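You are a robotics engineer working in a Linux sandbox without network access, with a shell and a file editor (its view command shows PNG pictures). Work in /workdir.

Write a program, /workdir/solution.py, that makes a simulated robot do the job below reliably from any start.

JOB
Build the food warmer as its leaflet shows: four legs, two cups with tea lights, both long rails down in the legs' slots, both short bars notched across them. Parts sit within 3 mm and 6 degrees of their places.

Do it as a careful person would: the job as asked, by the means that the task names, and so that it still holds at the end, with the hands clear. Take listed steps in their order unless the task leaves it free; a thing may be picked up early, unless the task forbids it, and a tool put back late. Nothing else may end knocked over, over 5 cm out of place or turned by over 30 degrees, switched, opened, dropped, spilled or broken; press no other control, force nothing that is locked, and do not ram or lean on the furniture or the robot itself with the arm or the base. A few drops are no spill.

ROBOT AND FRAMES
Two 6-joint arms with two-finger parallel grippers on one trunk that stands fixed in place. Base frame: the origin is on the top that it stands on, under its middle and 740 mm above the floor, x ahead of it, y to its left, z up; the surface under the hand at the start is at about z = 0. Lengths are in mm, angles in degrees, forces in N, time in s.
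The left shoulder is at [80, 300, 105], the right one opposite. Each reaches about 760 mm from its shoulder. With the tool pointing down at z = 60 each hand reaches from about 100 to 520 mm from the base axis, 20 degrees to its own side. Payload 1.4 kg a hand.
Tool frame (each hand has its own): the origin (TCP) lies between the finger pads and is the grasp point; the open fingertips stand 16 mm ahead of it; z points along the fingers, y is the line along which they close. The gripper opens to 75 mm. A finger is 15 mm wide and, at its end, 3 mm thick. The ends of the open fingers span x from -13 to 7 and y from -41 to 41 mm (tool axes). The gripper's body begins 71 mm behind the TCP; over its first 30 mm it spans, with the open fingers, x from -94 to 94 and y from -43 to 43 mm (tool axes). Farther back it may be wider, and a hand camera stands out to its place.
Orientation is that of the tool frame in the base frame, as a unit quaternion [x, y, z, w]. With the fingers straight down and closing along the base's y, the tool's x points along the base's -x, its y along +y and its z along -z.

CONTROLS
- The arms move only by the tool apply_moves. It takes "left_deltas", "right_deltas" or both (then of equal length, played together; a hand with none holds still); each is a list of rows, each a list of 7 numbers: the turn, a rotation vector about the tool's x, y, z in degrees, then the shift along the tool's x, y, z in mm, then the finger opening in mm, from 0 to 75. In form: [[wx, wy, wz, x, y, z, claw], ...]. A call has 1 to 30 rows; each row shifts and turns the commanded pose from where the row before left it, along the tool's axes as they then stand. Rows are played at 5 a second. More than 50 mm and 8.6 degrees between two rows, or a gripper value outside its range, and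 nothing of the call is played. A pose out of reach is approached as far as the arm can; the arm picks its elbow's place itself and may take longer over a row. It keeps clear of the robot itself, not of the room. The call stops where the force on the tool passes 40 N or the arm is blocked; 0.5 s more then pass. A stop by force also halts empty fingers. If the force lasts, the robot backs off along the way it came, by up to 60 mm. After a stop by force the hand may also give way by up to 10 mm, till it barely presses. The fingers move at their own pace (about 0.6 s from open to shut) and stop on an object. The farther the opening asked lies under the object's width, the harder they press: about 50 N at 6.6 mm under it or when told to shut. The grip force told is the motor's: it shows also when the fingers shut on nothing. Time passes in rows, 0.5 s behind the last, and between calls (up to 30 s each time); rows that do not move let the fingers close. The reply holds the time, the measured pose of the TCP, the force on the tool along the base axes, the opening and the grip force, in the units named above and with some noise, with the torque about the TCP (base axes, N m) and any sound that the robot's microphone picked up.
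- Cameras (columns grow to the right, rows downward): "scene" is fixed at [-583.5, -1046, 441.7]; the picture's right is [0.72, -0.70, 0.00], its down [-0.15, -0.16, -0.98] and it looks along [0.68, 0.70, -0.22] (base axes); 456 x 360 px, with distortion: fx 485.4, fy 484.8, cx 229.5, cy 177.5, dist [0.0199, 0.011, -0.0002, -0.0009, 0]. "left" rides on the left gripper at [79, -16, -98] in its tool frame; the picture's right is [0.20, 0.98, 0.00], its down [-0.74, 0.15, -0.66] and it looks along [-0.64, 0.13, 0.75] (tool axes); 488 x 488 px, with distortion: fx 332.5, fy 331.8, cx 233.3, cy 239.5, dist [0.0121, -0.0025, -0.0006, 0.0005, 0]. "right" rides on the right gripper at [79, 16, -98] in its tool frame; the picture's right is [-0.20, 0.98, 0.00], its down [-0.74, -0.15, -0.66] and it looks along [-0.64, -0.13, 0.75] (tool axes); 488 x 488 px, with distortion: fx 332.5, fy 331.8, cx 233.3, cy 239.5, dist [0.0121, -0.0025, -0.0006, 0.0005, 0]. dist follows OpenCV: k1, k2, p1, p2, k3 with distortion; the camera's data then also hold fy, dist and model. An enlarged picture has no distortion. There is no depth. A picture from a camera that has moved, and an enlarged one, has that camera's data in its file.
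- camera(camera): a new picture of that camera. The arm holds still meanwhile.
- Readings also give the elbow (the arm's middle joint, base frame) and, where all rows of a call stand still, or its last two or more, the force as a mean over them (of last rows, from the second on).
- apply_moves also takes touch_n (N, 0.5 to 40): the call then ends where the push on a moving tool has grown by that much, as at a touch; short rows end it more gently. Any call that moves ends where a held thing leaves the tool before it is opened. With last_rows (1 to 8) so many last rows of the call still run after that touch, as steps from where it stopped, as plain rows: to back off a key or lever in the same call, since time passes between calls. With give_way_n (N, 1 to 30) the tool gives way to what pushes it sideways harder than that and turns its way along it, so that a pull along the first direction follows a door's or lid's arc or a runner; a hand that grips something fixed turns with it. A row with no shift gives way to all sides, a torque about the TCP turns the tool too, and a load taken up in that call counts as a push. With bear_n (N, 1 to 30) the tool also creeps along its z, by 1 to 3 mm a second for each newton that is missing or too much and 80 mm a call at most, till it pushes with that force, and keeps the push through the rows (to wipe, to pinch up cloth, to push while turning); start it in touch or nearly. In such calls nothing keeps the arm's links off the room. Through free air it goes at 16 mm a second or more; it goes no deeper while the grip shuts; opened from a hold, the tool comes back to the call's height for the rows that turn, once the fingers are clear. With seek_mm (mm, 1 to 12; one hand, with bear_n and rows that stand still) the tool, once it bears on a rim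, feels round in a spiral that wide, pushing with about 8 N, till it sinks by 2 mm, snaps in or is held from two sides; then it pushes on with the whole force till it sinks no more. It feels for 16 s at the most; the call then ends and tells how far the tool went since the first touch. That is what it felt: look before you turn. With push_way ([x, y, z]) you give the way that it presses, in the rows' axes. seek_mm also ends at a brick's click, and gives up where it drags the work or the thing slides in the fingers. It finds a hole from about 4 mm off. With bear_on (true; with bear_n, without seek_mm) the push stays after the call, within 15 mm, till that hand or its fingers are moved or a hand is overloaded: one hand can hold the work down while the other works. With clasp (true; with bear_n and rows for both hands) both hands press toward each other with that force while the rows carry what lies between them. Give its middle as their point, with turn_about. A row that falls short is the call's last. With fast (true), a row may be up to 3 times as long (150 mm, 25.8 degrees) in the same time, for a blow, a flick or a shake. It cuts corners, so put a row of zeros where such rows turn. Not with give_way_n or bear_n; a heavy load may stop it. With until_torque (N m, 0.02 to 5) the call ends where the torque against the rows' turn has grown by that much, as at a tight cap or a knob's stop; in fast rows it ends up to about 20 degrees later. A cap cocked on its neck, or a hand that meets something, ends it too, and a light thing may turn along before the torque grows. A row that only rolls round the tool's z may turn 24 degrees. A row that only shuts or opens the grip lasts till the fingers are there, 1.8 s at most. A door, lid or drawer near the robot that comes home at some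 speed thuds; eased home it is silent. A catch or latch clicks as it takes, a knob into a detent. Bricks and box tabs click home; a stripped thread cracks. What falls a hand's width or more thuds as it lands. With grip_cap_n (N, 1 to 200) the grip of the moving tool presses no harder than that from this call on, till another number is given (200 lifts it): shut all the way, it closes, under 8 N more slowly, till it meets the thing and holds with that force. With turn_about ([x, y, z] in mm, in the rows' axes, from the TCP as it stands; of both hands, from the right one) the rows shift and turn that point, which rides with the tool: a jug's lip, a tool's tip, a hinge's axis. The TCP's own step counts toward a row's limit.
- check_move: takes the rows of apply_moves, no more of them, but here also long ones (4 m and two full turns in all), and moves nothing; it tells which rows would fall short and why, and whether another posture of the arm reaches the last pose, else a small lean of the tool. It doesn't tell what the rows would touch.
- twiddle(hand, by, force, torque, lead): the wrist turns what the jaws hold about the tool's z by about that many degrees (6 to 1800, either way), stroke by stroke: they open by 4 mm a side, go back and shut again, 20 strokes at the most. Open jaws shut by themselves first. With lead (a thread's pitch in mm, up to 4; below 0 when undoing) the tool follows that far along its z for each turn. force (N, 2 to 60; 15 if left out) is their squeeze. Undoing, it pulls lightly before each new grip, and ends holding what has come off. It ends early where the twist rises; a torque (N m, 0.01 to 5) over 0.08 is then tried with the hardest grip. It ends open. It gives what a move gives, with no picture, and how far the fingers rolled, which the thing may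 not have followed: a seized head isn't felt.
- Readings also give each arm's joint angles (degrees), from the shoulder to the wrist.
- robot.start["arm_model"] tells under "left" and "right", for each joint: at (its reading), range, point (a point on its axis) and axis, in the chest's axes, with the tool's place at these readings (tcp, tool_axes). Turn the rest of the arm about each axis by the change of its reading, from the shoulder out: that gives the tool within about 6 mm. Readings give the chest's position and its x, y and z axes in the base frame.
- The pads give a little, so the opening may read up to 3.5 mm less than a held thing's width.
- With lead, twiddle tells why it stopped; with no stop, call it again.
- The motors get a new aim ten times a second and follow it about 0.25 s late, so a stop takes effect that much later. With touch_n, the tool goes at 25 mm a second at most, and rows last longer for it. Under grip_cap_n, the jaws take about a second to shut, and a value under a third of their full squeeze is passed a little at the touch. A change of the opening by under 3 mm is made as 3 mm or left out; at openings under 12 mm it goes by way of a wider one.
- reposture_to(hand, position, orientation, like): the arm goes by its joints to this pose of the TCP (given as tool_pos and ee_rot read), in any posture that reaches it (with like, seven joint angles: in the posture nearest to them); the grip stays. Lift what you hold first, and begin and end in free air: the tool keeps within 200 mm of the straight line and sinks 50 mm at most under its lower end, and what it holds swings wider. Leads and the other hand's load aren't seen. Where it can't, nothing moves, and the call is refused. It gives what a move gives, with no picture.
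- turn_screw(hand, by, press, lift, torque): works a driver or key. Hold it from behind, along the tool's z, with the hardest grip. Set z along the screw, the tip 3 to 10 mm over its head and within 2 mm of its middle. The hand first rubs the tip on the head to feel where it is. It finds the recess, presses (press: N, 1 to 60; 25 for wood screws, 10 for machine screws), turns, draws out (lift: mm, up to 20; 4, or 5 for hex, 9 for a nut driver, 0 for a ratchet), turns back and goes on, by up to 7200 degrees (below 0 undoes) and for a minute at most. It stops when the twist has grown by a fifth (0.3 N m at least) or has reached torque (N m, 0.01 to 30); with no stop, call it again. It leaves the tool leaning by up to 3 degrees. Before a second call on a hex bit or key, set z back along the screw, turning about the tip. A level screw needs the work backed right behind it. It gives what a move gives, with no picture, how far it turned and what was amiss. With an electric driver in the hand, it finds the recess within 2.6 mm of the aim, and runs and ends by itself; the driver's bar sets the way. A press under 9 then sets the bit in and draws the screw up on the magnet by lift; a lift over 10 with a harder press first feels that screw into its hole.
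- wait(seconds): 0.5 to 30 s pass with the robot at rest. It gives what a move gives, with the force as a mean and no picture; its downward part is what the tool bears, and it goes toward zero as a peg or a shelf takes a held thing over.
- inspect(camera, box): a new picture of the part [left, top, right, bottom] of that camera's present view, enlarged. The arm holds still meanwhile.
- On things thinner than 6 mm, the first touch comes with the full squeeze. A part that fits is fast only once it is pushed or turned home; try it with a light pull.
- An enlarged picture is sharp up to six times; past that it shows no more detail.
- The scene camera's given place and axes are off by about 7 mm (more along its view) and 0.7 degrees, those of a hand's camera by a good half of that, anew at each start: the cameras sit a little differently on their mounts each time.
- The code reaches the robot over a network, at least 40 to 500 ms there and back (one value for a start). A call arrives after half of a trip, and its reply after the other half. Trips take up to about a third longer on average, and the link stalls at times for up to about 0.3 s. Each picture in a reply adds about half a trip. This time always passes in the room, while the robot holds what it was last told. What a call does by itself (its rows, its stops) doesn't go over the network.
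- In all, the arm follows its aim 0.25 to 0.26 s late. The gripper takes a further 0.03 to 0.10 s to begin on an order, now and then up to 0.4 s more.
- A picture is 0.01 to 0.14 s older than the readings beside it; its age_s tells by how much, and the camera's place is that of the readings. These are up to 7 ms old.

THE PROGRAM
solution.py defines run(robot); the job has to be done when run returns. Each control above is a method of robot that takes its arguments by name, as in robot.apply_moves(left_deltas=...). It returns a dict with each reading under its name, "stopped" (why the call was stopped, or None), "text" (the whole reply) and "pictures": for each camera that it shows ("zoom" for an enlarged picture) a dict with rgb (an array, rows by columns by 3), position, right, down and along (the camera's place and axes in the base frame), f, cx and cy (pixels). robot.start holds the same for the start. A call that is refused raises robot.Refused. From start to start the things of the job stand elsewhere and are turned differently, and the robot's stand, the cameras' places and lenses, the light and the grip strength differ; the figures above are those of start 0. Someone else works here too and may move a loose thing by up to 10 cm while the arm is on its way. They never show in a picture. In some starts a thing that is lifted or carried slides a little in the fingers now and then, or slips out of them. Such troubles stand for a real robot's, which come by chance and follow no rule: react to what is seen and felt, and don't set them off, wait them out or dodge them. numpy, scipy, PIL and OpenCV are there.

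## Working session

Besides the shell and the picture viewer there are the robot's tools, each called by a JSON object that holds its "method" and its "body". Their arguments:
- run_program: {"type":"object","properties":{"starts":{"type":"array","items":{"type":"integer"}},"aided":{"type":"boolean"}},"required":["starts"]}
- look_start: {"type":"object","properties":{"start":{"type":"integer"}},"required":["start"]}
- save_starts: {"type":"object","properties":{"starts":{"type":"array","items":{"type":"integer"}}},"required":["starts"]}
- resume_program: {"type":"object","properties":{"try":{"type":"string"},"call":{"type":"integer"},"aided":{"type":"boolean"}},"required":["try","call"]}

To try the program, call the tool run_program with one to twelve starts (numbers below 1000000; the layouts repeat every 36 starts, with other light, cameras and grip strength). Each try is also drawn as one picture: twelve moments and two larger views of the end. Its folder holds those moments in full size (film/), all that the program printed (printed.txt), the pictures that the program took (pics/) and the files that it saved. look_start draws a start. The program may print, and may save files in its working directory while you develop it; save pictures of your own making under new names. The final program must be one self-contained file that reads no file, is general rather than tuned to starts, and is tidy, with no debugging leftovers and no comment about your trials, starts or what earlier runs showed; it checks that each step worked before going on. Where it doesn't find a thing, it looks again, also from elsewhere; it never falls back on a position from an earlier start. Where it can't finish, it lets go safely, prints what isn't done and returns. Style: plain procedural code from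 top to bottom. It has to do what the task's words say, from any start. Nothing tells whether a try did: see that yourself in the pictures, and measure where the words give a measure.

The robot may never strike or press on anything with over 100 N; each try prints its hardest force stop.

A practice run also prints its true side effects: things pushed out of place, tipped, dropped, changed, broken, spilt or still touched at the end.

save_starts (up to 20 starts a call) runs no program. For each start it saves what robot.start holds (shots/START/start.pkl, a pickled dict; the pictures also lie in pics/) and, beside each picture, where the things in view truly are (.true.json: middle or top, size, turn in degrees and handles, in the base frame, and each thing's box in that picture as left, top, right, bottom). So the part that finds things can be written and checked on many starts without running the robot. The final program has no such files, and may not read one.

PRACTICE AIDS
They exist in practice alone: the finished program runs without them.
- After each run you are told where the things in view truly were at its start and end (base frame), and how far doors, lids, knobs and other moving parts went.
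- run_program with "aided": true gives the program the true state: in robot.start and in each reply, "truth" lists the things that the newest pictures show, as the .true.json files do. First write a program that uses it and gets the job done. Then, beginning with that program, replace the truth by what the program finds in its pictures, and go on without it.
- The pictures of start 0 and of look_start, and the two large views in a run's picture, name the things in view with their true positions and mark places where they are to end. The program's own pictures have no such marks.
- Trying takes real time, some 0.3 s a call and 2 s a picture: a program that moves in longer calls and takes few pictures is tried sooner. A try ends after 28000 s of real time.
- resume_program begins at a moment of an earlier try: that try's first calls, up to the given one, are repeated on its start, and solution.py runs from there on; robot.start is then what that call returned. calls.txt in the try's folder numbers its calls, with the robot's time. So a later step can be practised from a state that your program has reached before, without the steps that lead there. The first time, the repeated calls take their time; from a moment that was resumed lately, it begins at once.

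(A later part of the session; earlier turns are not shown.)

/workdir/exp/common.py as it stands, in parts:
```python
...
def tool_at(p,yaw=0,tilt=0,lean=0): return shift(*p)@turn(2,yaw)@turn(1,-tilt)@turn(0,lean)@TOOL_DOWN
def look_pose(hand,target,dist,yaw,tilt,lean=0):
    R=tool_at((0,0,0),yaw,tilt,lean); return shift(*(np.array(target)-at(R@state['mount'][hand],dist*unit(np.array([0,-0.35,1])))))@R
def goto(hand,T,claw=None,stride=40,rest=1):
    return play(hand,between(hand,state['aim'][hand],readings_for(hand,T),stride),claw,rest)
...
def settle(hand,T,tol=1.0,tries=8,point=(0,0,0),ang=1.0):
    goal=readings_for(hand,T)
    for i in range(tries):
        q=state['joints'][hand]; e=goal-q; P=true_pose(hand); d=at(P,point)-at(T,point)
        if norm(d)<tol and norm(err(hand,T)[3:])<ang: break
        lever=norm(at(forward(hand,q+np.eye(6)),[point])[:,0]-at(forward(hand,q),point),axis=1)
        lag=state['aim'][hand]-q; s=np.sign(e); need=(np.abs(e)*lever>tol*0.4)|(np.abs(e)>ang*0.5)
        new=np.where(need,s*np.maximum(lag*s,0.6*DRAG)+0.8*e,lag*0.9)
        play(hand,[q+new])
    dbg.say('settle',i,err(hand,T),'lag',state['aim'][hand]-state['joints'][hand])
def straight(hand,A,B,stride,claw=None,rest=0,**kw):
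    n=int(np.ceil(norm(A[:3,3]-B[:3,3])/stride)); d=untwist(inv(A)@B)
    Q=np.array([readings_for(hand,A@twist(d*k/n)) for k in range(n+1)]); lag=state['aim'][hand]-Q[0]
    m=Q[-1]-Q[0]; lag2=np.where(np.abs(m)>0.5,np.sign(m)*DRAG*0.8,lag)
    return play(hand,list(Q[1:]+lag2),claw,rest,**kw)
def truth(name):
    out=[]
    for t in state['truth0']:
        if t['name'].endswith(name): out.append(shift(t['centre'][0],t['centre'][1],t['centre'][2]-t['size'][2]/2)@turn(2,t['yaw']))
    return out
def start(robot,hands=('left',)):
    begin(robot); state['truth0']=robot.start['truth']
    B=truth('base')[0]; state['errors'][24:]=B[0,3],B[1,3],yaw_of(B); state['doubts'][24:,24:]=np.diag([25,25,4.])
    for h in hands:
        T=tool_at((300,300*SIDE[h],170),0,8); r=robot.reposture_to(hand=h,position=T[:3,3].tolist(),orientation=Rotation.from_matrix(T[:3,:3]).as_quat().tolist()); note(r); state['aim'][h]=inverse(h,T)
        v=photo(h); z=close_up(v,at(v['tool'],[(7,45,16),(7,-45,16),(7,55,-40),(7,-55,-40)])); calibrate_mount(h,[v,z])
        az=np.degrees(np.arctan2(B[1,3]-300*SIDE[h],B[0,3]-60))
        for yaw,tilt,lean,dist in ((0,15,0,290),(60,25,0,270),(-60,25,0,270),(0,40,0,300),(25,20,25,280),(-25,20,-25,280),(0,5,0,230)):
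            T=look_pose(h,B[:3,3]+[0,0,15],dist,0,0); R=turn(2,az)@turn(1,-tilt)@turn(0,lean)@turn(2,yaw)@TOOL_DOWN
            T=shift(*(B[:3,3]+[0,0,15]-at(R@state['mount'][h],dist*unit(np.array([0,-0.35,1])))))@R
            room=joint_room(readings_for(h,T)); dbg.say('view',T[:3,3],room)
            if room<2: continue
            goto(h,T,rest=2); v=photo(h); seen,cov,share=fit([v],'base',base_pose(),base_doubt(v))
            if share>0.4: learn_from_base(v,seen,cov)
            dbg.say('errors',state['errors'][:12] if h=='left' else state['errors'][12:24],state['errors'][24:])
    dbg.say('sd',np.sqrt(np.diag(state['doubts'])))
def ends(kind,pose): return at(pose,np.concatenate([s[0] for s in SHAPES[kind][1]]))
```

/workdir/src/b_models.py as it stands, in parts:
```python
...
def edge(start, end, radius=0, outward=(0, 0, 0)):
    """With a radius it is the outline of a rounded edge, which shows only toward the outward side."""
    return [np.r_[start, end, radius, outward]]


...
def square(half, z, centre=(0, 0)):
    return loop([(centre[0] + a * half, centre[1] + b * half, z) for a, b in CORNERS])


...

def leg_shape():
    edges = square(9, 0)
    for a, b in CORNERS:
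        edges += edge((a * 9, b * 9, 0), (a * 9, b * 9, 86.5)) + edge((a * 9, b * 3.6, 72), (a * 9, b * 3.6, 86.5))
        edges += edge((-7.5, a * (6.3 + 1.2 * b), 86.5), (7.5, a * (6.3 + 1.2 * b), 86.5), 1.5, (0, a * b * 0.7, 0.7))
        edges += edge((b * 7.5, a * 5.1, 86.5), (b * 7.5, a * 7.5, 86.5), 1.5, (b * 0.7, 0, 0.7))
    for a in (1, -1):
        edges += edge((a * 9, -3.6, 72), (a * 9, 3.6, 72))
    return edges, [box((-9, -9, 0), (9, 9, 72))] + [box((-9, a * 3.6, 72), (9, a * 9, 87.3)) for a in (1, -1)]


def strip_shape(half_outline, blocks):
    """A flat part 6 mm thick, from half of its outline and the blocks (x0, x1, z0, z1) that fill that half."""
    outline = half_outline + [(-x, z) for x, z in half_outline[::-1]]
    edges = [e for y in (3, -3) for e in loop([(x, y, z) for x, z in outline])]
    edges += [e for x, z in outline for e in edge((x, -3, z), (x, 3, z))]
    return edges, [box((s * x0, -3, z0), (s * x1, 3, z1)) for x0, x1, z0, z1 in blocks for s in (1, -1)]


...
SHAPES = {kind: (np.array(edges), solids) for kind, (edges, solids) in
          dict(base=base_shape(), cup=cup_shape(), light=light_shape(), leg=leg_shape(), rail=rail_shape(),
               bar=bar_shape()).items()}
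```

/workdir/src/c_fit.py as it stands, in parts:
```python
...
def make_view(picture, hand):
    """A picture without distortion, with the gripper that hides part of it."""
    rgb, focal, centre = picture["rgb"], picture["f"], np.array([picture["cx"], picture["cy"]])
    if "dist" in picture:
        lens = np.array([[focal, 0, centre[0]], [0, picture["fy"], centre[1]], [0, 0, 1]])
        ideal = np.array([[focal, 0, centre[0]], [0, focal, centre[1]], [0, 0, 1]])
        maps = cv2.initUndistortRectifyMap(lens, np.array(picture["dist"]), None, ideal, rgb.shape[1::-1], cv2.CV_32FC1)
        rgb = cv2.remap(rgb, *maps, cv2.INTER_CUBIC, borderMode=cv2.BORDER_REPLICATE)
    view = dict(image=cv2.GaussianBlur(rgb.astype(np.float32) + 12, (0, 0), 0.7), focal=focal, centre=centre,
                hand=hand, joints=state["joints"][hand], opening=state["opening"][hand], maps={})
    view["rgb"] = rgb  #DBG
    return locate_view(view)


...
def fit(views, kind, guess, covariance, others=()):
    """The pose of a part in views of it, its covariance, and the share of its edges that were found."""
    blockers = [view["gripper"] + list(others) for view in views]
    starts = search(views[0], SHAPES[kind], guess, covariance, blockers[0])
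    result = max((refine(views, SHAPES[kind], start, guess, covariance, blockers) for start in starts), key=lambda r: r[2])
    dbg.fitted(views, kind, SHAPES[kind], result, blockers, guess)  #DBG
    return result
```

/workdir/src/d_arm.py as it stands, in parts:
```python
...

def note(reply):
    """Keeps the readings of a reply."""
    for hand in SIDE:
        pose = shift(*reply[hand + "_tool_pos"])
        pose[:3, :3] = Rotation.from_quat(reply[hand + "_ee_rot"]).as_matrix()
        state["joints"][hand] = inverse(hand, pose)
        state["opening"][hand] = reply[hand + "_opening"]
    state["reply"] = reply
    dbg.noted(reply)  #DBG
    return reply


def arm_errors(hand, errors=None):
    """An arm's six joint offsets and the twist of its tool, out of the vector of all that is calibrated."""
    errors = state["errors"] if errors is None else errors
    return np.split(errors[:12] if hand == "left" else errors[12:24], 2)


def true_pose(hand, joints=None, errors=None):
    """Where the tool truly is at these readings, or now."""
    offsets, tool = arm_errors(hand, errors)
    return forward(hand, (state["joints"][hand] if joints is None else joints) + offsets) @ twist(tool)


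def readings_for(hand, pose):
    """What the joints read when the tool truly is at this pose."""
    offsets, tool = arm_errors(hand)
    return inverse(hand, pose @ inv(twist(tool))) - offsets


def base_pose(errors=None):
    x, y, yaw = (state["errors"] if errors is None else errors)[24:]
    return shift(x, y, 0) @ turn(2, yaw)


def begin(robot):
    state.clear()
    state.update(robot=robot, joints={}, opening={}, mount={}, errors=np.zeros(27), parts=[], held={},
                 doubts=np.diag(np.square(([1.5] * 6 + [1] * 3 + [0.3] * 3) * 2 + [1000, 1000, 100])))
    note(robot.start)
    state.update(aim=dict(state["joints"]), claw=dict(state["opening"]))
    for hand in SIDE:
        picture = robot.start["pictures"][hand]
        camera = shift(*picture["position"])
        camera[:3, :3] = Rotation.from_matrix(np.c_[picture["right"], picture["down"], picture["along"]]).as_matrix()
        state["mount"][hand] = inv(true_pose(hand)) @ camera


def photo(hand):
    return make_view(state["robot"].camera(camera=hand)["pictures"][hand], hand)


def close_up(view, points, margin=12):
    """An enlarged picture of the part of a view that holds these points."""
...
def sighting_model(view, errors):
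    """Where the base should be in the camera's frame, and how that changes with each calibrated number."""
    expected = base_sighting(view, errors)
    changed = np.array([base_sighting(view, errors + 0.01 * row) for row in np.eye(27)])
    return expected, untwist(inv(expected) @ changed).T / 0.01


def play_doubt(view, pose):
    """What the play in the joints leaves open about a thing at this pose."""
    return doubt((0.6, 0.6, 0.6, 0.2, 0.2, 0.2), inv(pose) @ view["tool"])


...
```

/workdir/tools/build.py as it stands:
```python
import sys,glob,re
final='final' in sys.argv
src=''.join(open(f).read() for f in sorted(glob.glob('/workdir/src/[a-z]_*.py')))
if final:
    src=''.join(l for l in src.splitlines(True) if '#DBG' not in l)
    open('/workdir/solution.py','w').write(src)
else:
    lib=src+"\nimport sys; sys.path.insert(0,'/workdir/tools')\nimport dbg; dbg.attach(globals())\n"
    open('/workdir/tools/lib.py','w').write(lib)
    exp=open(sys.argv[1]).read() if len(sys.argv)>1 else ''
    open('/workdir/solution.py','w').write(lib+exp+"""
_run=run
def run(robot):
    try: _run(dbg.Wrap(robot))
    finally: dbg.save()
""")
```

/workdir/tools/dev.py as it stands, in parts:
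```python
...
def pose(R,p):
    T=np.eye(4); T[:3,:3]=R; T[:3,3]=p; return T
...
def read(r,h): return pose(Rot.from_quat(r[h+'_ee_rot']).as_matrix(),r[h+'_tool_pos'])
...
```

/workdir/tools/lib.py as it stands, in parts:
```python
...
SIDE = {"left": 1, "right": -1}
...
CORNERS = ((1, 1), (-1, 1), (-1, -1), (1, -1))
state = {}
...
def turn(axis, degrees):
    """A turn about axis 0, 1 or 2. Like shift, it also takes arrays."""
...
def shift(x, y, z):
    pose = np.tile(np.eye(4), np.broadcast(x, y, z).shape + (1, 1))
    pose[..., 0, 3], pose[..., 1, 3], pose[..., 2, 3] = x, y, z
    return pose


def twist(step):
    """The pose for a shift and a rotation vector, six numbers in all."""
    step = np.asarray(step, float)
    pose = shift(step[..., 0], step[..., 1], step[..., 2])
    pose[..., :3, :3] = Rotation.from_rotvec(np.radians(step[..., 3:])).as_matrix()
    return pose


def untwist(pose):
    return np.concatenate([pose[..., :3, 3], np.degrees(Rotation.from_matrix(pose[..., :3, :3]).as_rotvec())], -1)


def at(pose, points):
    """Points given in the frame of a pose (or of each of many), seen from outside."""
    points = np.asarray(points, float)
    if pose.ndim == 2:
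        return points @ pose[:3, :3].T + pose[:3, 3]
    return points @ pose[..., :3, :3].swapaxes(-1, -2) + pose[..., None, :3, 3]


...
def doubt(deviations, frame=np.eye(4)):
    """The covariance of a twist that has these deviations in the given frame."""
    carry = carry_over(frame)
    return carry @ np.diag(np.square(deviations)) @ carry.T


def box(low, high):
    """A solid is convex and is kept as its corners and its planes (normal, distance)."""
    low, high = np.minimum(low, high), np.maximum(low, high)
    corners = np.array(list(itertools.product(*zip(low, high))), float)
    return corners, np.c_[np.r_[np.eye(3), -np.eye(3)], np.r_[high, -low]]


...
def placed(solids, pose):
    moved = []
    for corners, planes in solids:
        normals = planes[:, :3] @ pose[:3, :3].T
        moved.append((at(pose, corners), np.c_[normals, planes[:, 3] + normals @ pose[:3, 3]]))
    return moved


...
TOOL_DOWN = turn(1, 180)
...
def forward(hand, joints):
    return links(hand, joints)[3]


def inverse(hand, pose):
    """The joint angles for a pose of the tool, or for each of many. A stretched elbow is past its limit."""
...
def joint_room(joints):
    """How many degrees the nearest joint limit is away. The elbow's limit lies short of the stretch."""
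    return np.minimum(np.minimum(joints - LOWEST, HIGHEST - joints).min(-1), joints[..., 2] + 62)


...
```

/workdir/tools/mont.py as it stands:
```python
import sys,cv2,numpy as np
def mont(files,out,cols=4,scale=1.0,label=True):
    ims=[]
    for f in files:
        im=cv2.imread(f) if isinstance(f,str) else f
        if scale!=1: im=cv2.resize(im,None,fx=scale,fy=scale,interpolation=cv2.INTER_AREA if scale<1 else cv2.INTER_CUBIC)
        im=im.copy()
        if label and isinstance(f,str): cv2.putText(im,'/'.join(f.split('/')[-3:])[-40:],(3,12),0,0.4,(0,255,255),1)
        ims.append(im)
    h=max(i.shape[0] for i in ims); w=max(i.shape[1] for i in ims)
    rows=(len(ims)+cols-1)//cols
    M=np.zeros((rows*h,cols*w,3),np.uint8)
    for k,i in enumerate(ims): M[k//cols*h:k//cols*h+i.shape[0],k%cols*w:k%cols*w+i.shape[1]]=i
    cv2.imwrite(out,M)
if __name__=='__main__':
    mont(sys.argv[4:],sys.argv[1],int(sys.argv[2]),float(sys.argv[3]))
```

View /workdir/pics/m.png

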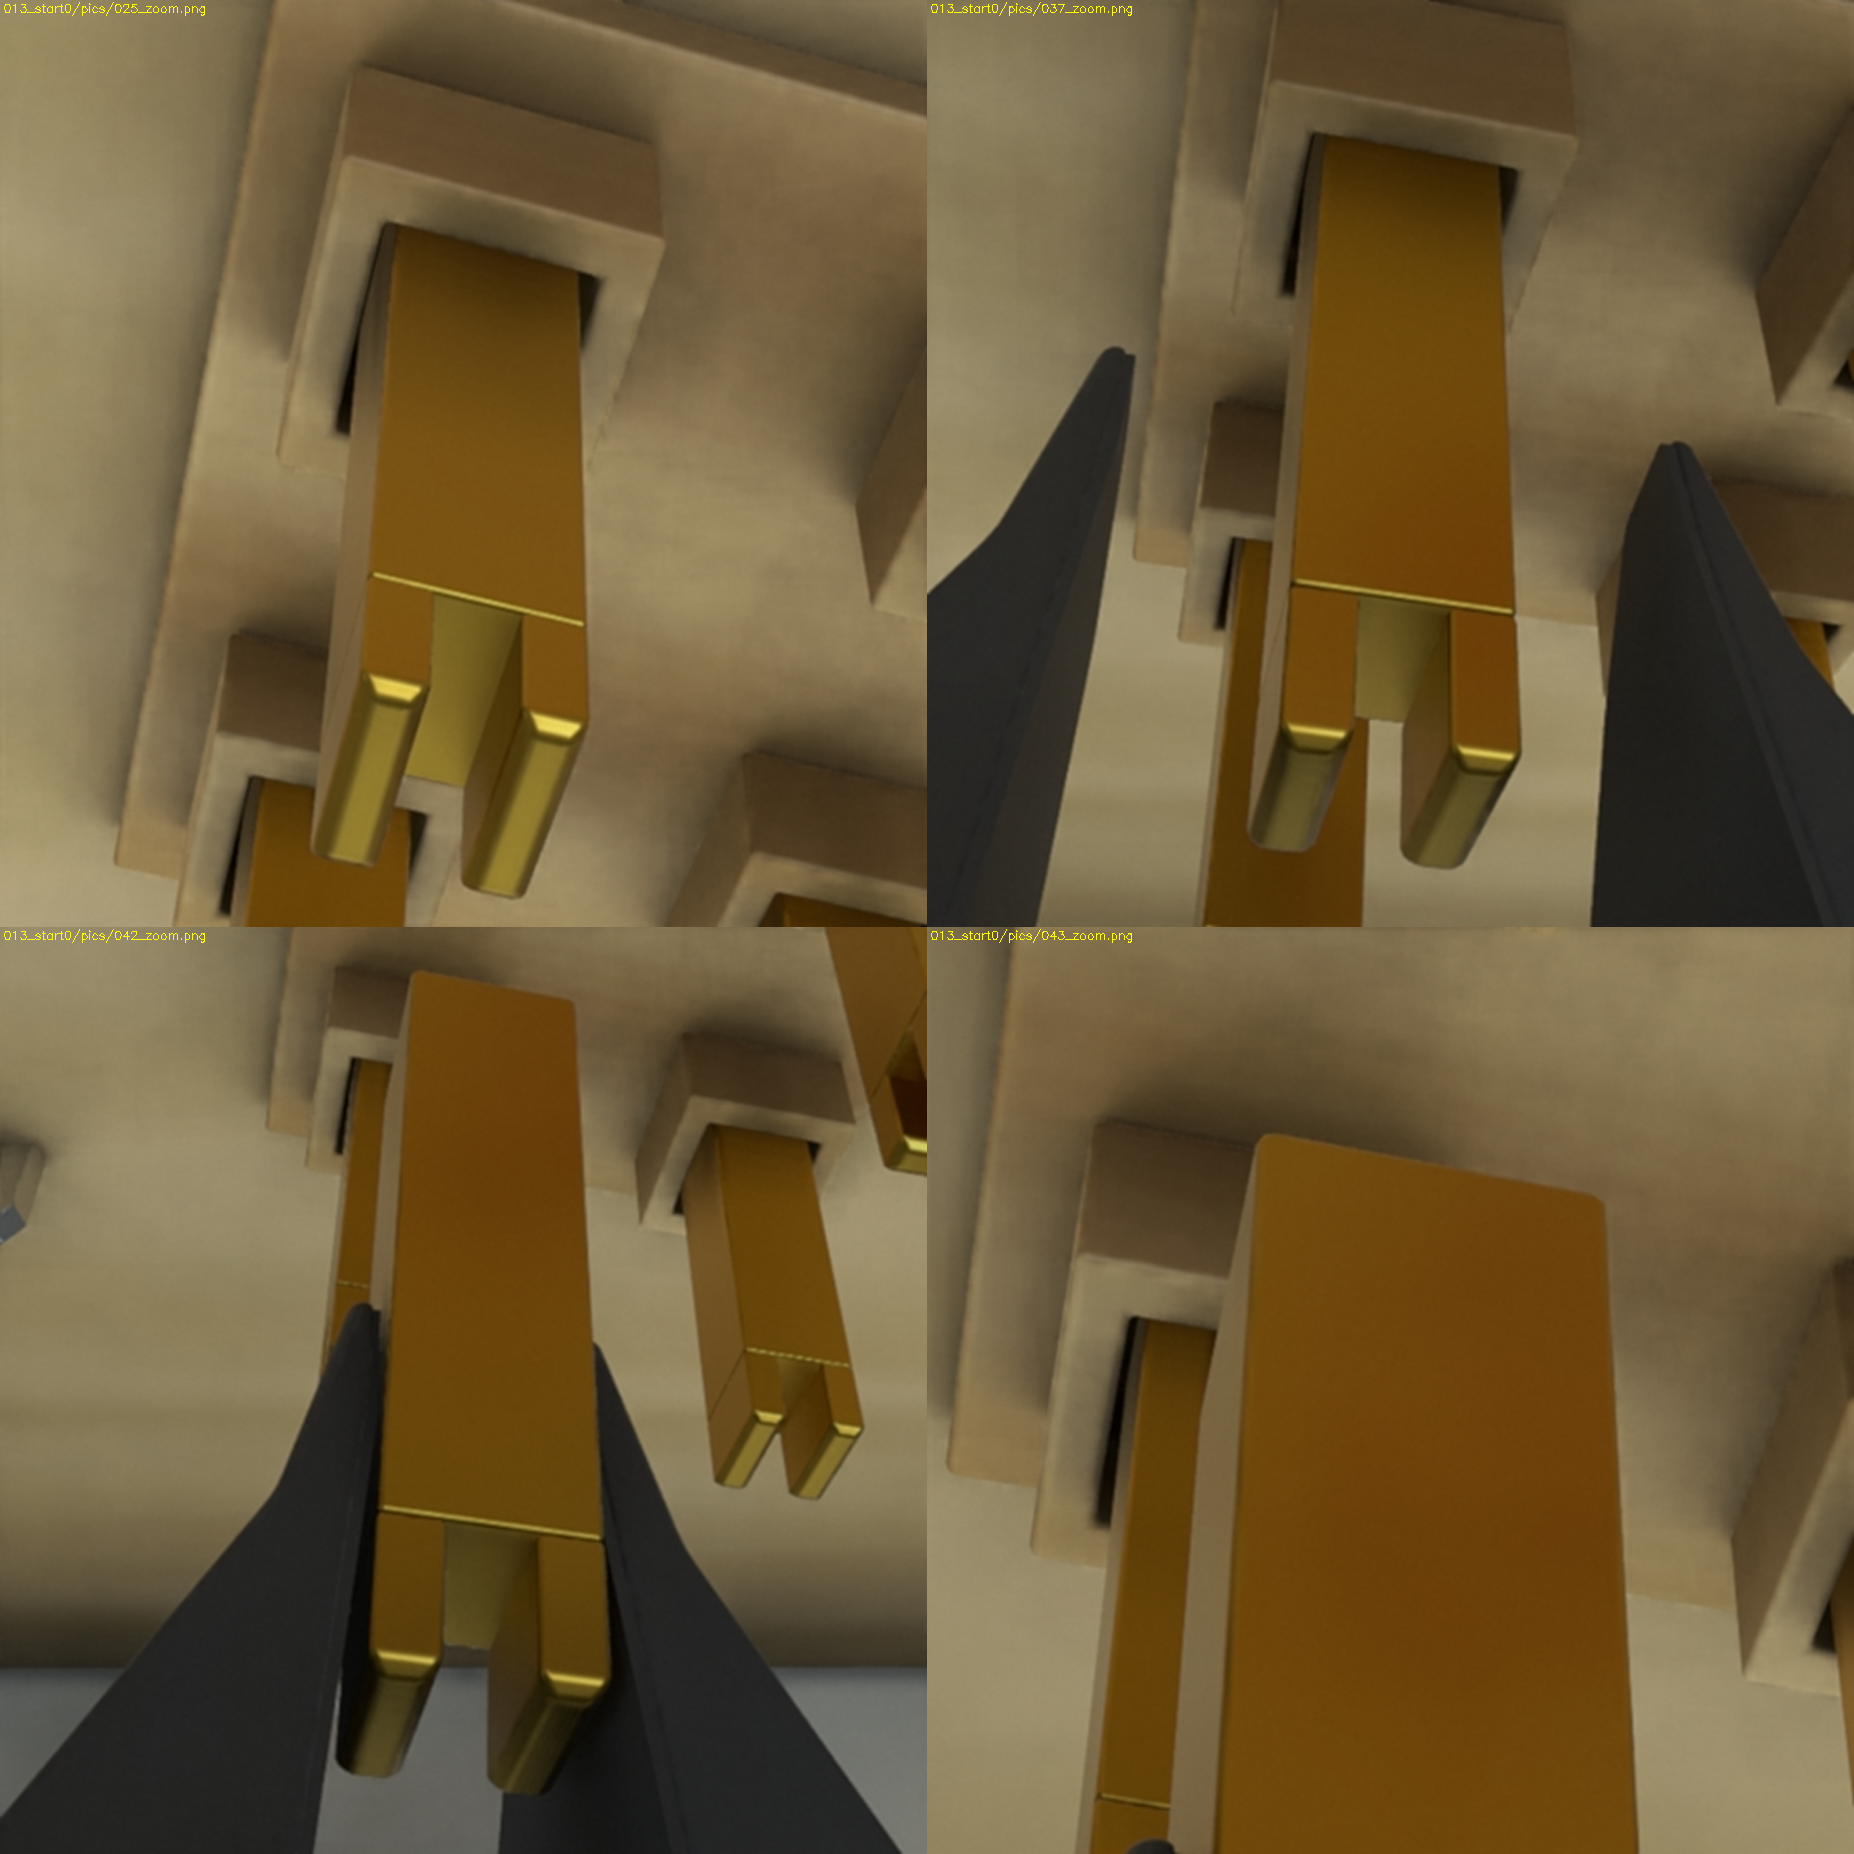

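```bash
cd /workdir; python - <<'E'
s=open('src/d_arm.py').read()
s=s.replace('''        state["joints"][hand] = inverse(hand, pose)
''','''        joints = inverse(hand, pose)
        play_left = state["play"][hand] - joints + state["joints"].get(hand, joints)
        state["joints"][hand], state["play"][hand] = joints, play_left.clip(-BACKLASH, BACKLASH)
''')
a=s.index('def arm_errors'); b=s.index('def base_pose')
s=s[:a]+'''def arm_errors(hand, errors=None):
    """How an arm's foot, joints and tool lie off their readings, out of the vector of all that is calibrated."""
    errors = state["errors"] if errors is None else errors
    foot, offsets, tool = np.split(errors[:18] if hand == "left" else errors[18:36], 3)
    origin = shift(60, 300 * SIDE[hand], 0)
    return origin @ twist(foot) @ inv(origin), offsets, twist(tool)


def true_pose(hand, joints=None, errors=None):
    """Where the tool truly is at these readings, or now."""
    foot, offsets, tool = arm_errors(hand, errors)
    joints = state["joints"][hand] + state["play"][hand] if joints is None else joints
    return foot @ forward(hand, joints + offsets) @ tool


def readings_for(hand, pose):
    """What the joints read when the tool truly is at this pose."""
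    foot, offsets, tool = arm_errors(hand)
    return inverse(hand, inv(foot) @ pose @ inv(tool)) - offsets


'''+s[b:]
s=s.replace("[24:]","[36:]").replace("np.eye(27)","np.eye(39)")
s=s.replace('''errors=np.zeros(27), parts=[], held={},
                 doubts=np.diag(np.square(([1.5] * 6 + [1] * 3 + [0.3] * 3) * 2 + [1000, 1000, 100])))''','''errors=np.zeros(39), parts=[], held={},
                 play={hand: np.zeros(6) for hand in SIDE}, doubts=np.diag(np.square(ARM_DOUBT * 2 + [1000, 1000, 100])))''')
s=s.replace("def note(reply):","""BACKLASH = np.array([0.16, 0.03, 0.03, 0.07, 0.1, 0.1])
ARM_DOUBT = [4, 4, 2, 0.6, 0.6, 0.01] + [1.5] * 6 + [0.7] * 3 + [0.2] * 3


def note(reply):""")
open('src/d_arm.py','w').write(s)
s=open('src/c_fit.py').read()
s=s.replace('''hand=hand, joints=state["joints"][hand], opening=state["opening"][hand], maps={})''','''hand=hand, joints=state["joints"][hand] + state["play"][hand], opening=state["opening"][hand], maps={})''')
open('src/c_fit.py','w').write(s)
s=open('exp/common.py').read()
s=s.replace("[24:]","[36:]").replace("[24:,24:]","[36:,36:]").replace("state['errors'][:12] if h=='left' else state['errors'][12:24]","state['errors'][:18] if h=='left' else state['errors'][18:36]").replace("q=state['joints'][hand]; e=goal-q;","q=state['joints'][hand]; e=goal-q-state['play'][hand];")
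open('exp/common.py','w').write(s)
s=open('src/b_models.py').read()
a=s.index('def leg_shape'); b=s.index('def strip_shape')
s=s[:a]+'''def leg_shape():
    edges = square(8.85, 2) + square(8.9, 74)
    for a, b in CORNERS:
        edges += edge((a * 8.87, b * 8.87, 2), (a * 8.87, b * 8.87, 86.7)) + edge((a * 9, b * 3.7, 74), (a * 9, b * 3.7, 86.7))
        edges += edge((-7.5, a * (6.3 + 1.2 * b), 86.5), (7.5, a * (6.3 + 1.2 * b), 86.5), 1.5, (0, a * b * 0.7, 0.7))
        edges += edge((b * 7.5, a * 5.1, 86.5), (b * 7.5, a * 7.5, 86.5), 1.5, (b * 0.7, 0, 0.7))
    return edges, [box((-8.9, -8.9, 2), (8.9, 8.9, 74))] + [box((-8.9, a * 3.7, 74), (8.9, a * 8.9, 87.3)) for a in (1, -1)]


'''+s[b:]
open('src/b_models.py','w').write(s)
E
cat > exp/e2.py <<'E'
def measure(h,kind,H,spot,others=()):
    v=photo(h); L=v['tool']@H; z=close_up(v,ends(kind,L)); z2=close_up(v,at(spot,[(16,16,0),(-16,-16,0),(16,-16,-20),(-16,16,0)]).tolist()+[L[:3,3]],20)
    B0=state.get('local',base_pose())
    L,cov,share=fit([z,z2,v],kind,L,doubt((1.5,.7,1.5,1,2,1),inv(H)),placed(SHAPES['base'][1],B0)); H=inv(v['tool'])@L
    B,cov,share=fit([v,z2,z],'base',B0,play_doubt(v,B0)*2+doubt((1,1,.1,.1,.1,.5)),placed(SHAPES[kind][1],L)+list(others)); state['local']=B
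    return H,B
def run(robot):
    h='left'; start(robot)
    legs=truth('leg'); L=min(legs,key=lambda T:T[0,3]); others=[s for T in legs if T is not L for s in placed(SHAPES['leg'][1],T)]
    G=shift(0,0,62)@turn(1,-10)@TOOL_DOWN   # tool in leg
    T=shift(0,0,75)@L@G
    goto(h,shift(0,0,30)@T@turn(1,-6),50); goto(h,T,rest=2)
    v=photo(h); z=close_up(v,ends('leg',L))
    L,cov,share=fit([z,v],'leg',L,doubt((4,4,1,.7,.7,2))+play_doubt(v,L),others+placed([box((-14,-14,0),(14,14,20))],L))
    settle(h,shift(0,0,40)@L@G,2); straight(h,shift(0,0,40)@L@G,L@G,8,rest=1); settle(h,L@G,1)
    play(h,[],0,5)
    A=true_pose(h); straight(h,A,shift(0,0,100)@A,6,rest=2)
    H=inv(G)
    T=tool_at((330,90,170),-40,10); goto(h,T,rest=2); foot=(true_pose(h)@H)[:3,3]
    R=look_pose('right',foot,200,50,68); print(R[:3,3],joint_room(inverse('right',R)))
    goto('right',tool_at((250,-150,170),30,30)); goto('right',R,rest=2)
    v=photo('right'); z=close_up(v,[foot],45)
    goto('right',tool_at((250,-150,170),30,30)); goto('right',tool_at((300,-300,170),0,10))
    S=shift(-90,-56,13); dbg.say('socket',(base_pose()@S)[:3,3])
    goto(h,shift(0,0,70)@base_pose()@S@G); goto(h,shift(0,0,34)@base_pose()@S@G,stride=10)
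    for off in ((0,0),(0,0),(1.5,0),(0,1.5),(-2.5,0),(0,-2.5),(4,0)):
        B=state.get('local',base_pose()); settle(h,B@S@shift(0,0,32)@inv(H),1,point=H[:3,3])
        H,B=measure(h,'leg',H,B@S@shift(0,0,22)); dbg.say('OFF',off,'in tool',untwist(G@H))
        P=B@S@shift(*off,0); settle(h,P@shift(0,0,30)@inv(H),.6,point=H[:3,3])
        dbg.say('foot',untwist(inv(B@S)@true_pose(h)@H))
        for z0,z1 in ((30,24),(24,18),(18,10),(10,0),(0,-4)):
            straight(h,P@shift(0,0,z0)@inv(H),P@shift(0,0,z1)@inv(H),3) if z0==30 else straight2(h,P@shift(0,0,z0)@inv(H),P@shift(0,0,z1)@inv(H),3)
            dbg.say('  foot',z1,untwist(inv(B@S)@true_pose(h)@H),state['reply']['left_wrist_force'],state['aim'][h]-state['joints'][h])
            if (inv(B@S)@true_pose(h)@H)[2,3]>z1+8: break
        H2,B2=measure(h,'leg',H,B@S@shift(0,0,22)); dbg.say('  seen',untwist(inv(B2@S)@true_pose(h)@H2),'slip',untwist(inv(H)@H2))
        A=true_pose(h); state['aim'][h]=state['joints'][h]; straight(h,A,shift(0,0,38-(A@H)[2,3]+13)@A,4)
def straight2(hand,A,B,stride):
    n=int(np.ceil(norm(A[:3,3]-B[:3,3])/stride)); d=untwist(inv(A)@B)
    Q=np.array([readings_for(hand,A@twist(d*k/n)) for k in range(n+1)]); return play(hand,list(Q[1:]-Q[0]+state['aim'][hand]))
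E
cat exp/common.py exp/e2.py > exp/cur.py; python tools/build.py exp/cur.py
```

```text
(no output)
```

{"method": "run_program", "body": {"starts": [0], "aided": true}}

```text
start 0: the program crashed; ended at 137 s after 137 calls; force stops 0; side effects: warmer leg2 is still touched; picture: runs/014_start0/film.png
truly, at the start (base frame, mm): cast iron warmer base middle [347.0, 20.0, 18.0], turned -80.0 degrees; slotted brass leg middle [424.0, 292.0, 52.0], turned -104.0 degrees; slotted brass leg middle [486.0, 277.0, 52.0], turned -14.0 degrees; slotted brass leg middle [409.0, 230.0, 52.0], turned -14.0 degrees; slotted brass leg middle [471.0, 215.0, 52.0], turned -104.0 degrees; long steel rail middle [233.0, -299.0, 12.0], turned -96.0 degrees; short copper bar middle [139.0, -109.0, 12.0], turned -102.0 degrees; red candle cup middle [305.0, 284.0, 10.0], turned 53.0 degrees; tea light middle [156.0, 156.0, 12.0], turned 61.0 degrees; long steel rail middle [520.0, 27.0, 12.0], turned -79.0 degrees; short copper bar middle [350.0, -273.0, 20.0], turned -91.0 degrees; red candle cup middle [207.0, -82.0, 10.0], turned 89.0 degrees; tea light middle [317.0, 365.0, 12.0], turned 96.0 degrees; bar rack middle [370.0, -273.0, 9.0], turned -91.0 degrees; leg rack middle [447.0, 254.0, 14.0], turned -104.0 degrees; warmer leaflet middle [583.0, -315.0, 133.0], turned -90.0 degrees
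truly, at the end (base frame, mm): cast iron warmer base middle [347.0, 20.0, 18.0], turned -80.0 degrees; slotted brass leg middle [486.0, 277.0, 52.0], turned -14.0 degrees; slotted brass leg middle [268.0, 111.0, 79.0], turned -79.0 degrees; long steel rail middle [233.0, -299.0, 12.0], turned -96.0 degrees; short copper bar middle [139.0, -109.0, 12.0], turned -102.0 degrees; red candle cup middle [305.0, 284.0, 10.0], turned 53.0 degrees; tea light middle [156.0, 156.0, 12.0], turned 61.0 degrees; long steel rail middle [520.0, 27.0, 12.0], turned -79.0 degrees; short copper bar middle [350.0, -273.0, 20.0], turned -91.0 degrees; red candle cup middle [207.0, -82.0, 10.0], turned 89.0 degrees; tea light middle [317.0, 365.0, 12.0], turned 96.0 degrees; bar rack middle [370.0, -273.0, 9.0], turned -91.0 degrees; white nozzle middle [311.0, -486.0, 28.0], turned -90.0 degrees; leg rack middle [447.0, 254.0, 14.0], turned -104.0 degrees; nozzle cradle middle [321.0, -485.0, 14.0], turned -90.0 degrees; warmer leaflet middle [583.0, -315.0, 133.0], turned -90.0 degrees
[279.83  31.75 136.22] 35.93255846413072
Traceback (most recent call last):
  File "solution.py", line 672, in run
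    try: _run(dbg.Wrap(robot))
         ~~~~^^^^^^^^^^^^^^^^^
  File "solution.py", line 658, in run
    P=B@S@shift(*off,0); settle(h,P@shift(0,0,30)@inv(H),.6,point=H[:3,3])
                         ~~~~~~^^^^^^^^^^^^^^^^^^^^^^^^^^^^^^^^^^^^^^^^^^^
  File "solution.py", line 601, in settle
    play(hand,[q+new])
    ~~~~^^^^^^^^^^^^^^
  File "solution.py", line 568, in play
    reply = note(state["robot"].apply_moves(**{hand + "_deltas": rows[first:first + 30]}, **options))
                 ~~~~~~~~~~~~~~~~~~~~~~~~~~^^^^^^^^^^^^^^^^^^^^^^^^^^^^^^^^^^^^^^^^^^^^^^^^^^^^^^^^^
  File "/workdir/tools/dbg.py", line 38, in call
    CALLS[0]+=1; r=f(**kw)
                   ~^^^^^^
Refused: row 1 steps farther than a row can; nothing moved
```

```bash
cd /workdir; cut -c1-200 runs/014_start0/dbg.txt | tail -n +22; ls runs/014_start0/pics/*png | head -20
```

```text
[ 17   20s] errors [-2.3   1.37  0.11  0.4  -0.32 -0.   -0.53  0.08 -0.19 -1.73  0.81 -2.04 -0.67 -0.16 -0.2  -0.03 -0.01 -0.03] [350.59  17.86 -80.29]
[ 17   20s] sd [3.43 3.45 1.72 0.31 0.32 0.01 0.73 0.42 0.42 0.4  0.17 0.36 0.42 0.42 0.58 0.13 0.13 0.2  4.   4.   2.   0.6  0.6  0.01 1.5  1.5  1.5  1.5  1.5  1.5  0.7  0.7  0.7
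 0.2  0.2  0.2  3.84 3.87 0.76]
[ 21   23s] fit 9 leg share 0.71 off [ 4.86 -0.04  0.24  0.46  0.26 -0.76] sd [0.39 0.1  0.27 0.08 0.3  0.12]
[ 26   25s] settle 5 [ 0.01  0.04  1.85 -0.18 -0.14 -0.34] lag [ 0.14 -2.12  0.74  0.61  0.87  0.55]
[ 32   29s] settle 5 [ 0.6   0.16 -0.67 -0.01  0.01 -0.4 ] lag [-0.56 -1.55  0.59  0.8   0.95  0.29]
[ 41   42s] socket [280.2   97.12  13.  ]
[ 51   49s] settle 7 [-0.39 -0.02 -1.11  0.05  0.08 -0.09] lag [-0.27 -1.48 -1.85  1.35  0.69  0.33]
[ 54   51s] fit 10 leg share 0.73 off [ 0.78  0.05  1.01 -0.08  0.19  0.3 ] sd [0.07 0.02 0.11 0.03 0.08 0.08]
[ 54   51s] fit 11 base share 0.64 off [ 0.47  0.21  0.8   0.08 -0.15 -0.08] sd [0.08 0.04 0.07 0.05 0.05 0.02]
[ 54   51s] OFF (0, 0) in tool [ 0.78  0.05  1.01 -0.08  0.19  0.3 ]
[ 58   53s] settle 4 [ 0.13  0.14  0.19 -0.18 -0.09  0.22] lag [ 0.16 -2.35 -0.8  -1.28 -0.24  0.61]
[ 58   53s] foot [ 0.08  0.22 30.2   0.06 -0.19  0.22]
[ 59   54s]   foot 24 [-2.76 -1.85 24.94 -0.22  0.19  0.22] [2.9, -4.2, -1.3] [ 0.19 -2.12  0.61 -1.4  -0.34  0.52]
[ 60   55s]   foot 18 [-2.81 -1.84 20.87 -0.08  0.    0.22] [2.9, -3.1, 0.3] [ 0.19 -1.79  0.69 -1.58 -0.34  0.53]
[ 61   56s]   foot 10 [-2.76 -1.79 20.89  0.4  -0.64  0.2 ] [2.9, -2.9, 5.1] [ 0.17 -0.64  1.24 -2.49 -0.36  0.48]
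[ 64   58s] fit 12 leg share 0.72 off [ 0.24  0.04  0.12  0.11 -0.53 -0.12] sd [0.14 0.03 0.12 0.04 0.17 0.08]
[ 64   58s] fit 13 base share 0.58 off [-0.72 -1.09 -0.33 -0.4   0.01  0.02] sd [0.1  0.07 0.09 0.06 0.05 0.03]
[ 64   58s]   seen [-1.83 -0.86 20.94  0.91 -1.18  0.05] slip [ 0.24  0.04  0.12  0.11 -0.53 -0.12]
[ 73   67s] settle 7 [-7.76  7.63 -7.41  1.52  1.66  0.19] lag [-0.68  1.21 -1.32  3.65  0.54 -0.12]
[ 76   69s] fit 14 leg share 0.73 off [ 0.03 -0.03  0.08  0.05 -0.45  0.05] sd [0.06 0.02 0.1  0.03 0.07 0.07]
[ 76   69s] fit 15 base share 0.62 off [ 0.86  0.79  0.58  0.05 -0.03  0.02] sd [0.16 0.1  0.14 0.07 0.05 0.03]
[ 76   69s] OFF (0, 0) in tool [ 0.81  0.02  1.09 -0.03 -0.26  0.35]
[ 84   75s] settle 7 [ 5.46 -3.66  0.23 -1.08 -1.27  0.17] lag [-0.49  1.05 -3.34  3.41  1.33  0.03]
[ 84   75s] foot [ 5.88  5.9  30.27  1.07 -1.28  0.16]
[ 85   76s]   foot 24 [-0.49  0.76 18.32  0.23 -0.18  0.13] [1.1, -1.4, 3.9] [-0.41  1.1  -0.65  0.64  1.36  0.11]
[ 86   77s]   foot 18 [-0.61  0.44 11.8   0.3  -0.26  0.08] [0.6, -0.6, -1.4] [-0.37  1.24 -0.93  0.88  1.37 -0.01]
[ 87   78s]   foot 10 [-0.44  0.69  5.26  0.37 -0.36  0.08] [0.0, 0.5, -0.2] [-0.4   1.32 -0.7   0.69  1.48 -0.03]
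[ 88   81s]   foot 0 [-0.17  0.96 -1.45  0.37 -0.36  0.07] [0.0, -1.3, 6.5] [-0.41  1.35  0.03 -0.06  1.48 -0.04]
[ 89   81s]   foot -4 [-0.18  0.96 -1.65  0.37 -0.36  0.07] [0.9, -1.8, 10.6] [-0.45  1.5   0.72 -0.92  1.48 -0.08]
[ 92   84s] fit 16 leg share 0.71 off [ 0.4   0.18 -0.05  0.1  -0.18 -0.05] sd [0.25 0.07 0.12 0.06 0.24 0.14]
[ 92   84s] fit 17 base share 0.57 off [-0.92  0.76 -0.81  0.37  0.19  0.06] sd [0.09 0.04 0.06 0.04 0.04 0.03]
[ 92   84s]   seen [ 1.04  0.56 -0.82  0.1  -0.73 -0.04] slip [ 0.4   0.18 -0.05  0.1  -0.18 -0.05]
[101   93s] settle 7 [ 0.7   1.12 -2.69  0.79  0.49 -0.03] lag [ 0.45  0.12 -3.74  4.66 -1.4  -0.05]
[104   96s] fit 18 leg share 0.72 off [-0.02  0.04 -0.07 -0.04  0.4  -0.2 ] sd [0.06 0.02 0.11 0.03 0.08 0.08]
[104   96s] fit 19 base share 0.64 off [ 0.42 -0.91  0.18 -0.25 -0.13 -0.07] sd [0.08 0.04 0.07 0.05 0.05 0.02]
[104   96s] OFF (1.5, 0) in tool [ 0.78  0.06  1.03 -0.06  0.14  0.15]
[112  104s] settle 7 [ 0.51  0.71 -3.02  0.57  0.31 -0.15] lag [ 0.21 -2.45 -3.96  4.53 -0.55 -0.75]
[112  104s] foot [ 0.23  0.41 26.98 -0.21  0.61 -0.15]
[113  105s]   foot 24 [ 0.27  0.64 10.12  0.06  0.25 -0.1 ] [2.6, -2.7, 0.6] [ 0.25 -2.23 -1.84  1.97 -0.48 -0.51]
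[114  107s]   foot 18 [ 0.08  0.58  5.55  0.12  0.16 -0.1 ] [1.6, -2.4, -0.5] [ 0.14 -2.08 -1.69  1.78 -0.35 -0.6 ]
[115  108s]   foot 10 [ 0.3   0.83 -0.67  0.29 -0.06 -0.1 ] [2.2, -1.0, 1.1] [ 0.27 -1.88 -1.56  1.69 -0.48 -0.53]
[116  110s]   foot 0 [ 0.23  0.78 -1.1   0.34 -0.13 -0.1 ] [1.3, -2.7, 8.1] [ 0.22 -1.38  0.12 -0.37 -0.37 -0.58]
[117  111s]   foot -4 [ 0.39  0.9  -1.23  0.61 -0.49 -0.1 ] [0.9, -2.2, 11.1] [ 0.16 -0.74  0.29 -0.73 -0.38 -0.6 ]
[120  113s] fit 20 leg share 0.71 off [ 0.39  0.14  0.02  0.15 -0.57  0.01] sd [0.25 0.06 0.12 0.06 0.24 0.14]
[120  113s] fit 21 base share 0.57 off [-0.46  0.61 -0.52  0.22  0.16  0.07] sd [0.09 0.04 0.06 0.04 0.04 0.03]
[120  113s]   seen [ 1.14  0.59 -0.73  0.54 -1.22 -0.17] slip [ 0.39  0.14  0.02  0.15 -0.57  0.01]
[129  121s] settle 7 [-0.66  0.41 -1.43  0.07  0.18 -0.19] lag [-0.02 -0.85 -5.21  6.04  0.03  0.05]
[132  123s] fit 22 leg share 0.72 off [ 0.01  0.01  0.01  0.02 -0.03 -0.03] sd [0.07 0.02 0.11 0.03 0.08 0.08]
[132  123s] fit 23 base share 0.63 off [ 0.18  0.04  0.6   0.04 -0.08 -0.06] sd [0.08 0.04 0.07 0.05 0.05 0.02]
[132  123s] OFF (0, 1.5) in tool [ 0.79  0.06  1.04 -0.05  0.12  0.12]
runs/014_start0/pics/000_left.png
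runs/014_start0/pics/000_right.png
runs/014_start0/pics/000_scene.png
runs/014_start0/pics/002_left.png
runs/014_start0/pics/003_zoom.png
runs/014_start0/pics/005_left.png
runs/014_start0/pics/008_left.png
runs/014_start0/pics/010_left.png
runs/014_start0/pics/013_left.png
runs/014_start0/pics/015_left.png
runs/014_start0/pics/018_left.png
runs/014_start0/pics/020_left.png
runs/014_start0/pics/024_left.png
runs/014_start0/pics/025_zoom.png
runs/014_start0/pics/045_right.png
runs/014_start0/pics/046_zoom.png
runs/014_start0/pics/062_left.png
runs/014_start0/pics/063_zoom.png
runs/014_start0/pics/064_zoom.png
runs/014_start0/pics/074_left.png
```

```bash
cd /workdir; R=runs/014_start0; python tools/mont.py pics/m.png 4 1 $R/pics/045_right.png $R/pics/046_zoom.png $R/fits/01[0-3]_[01]*.jpg $R/fits/01[67]_[12]*.jpg $R/fits/011_2*.jpg  $R/fits/016_0*.jpg; python tools/mont.py pics/m2.png 1 2.5 $R/pics/046_zoom.png
```

```text
(no output)
```

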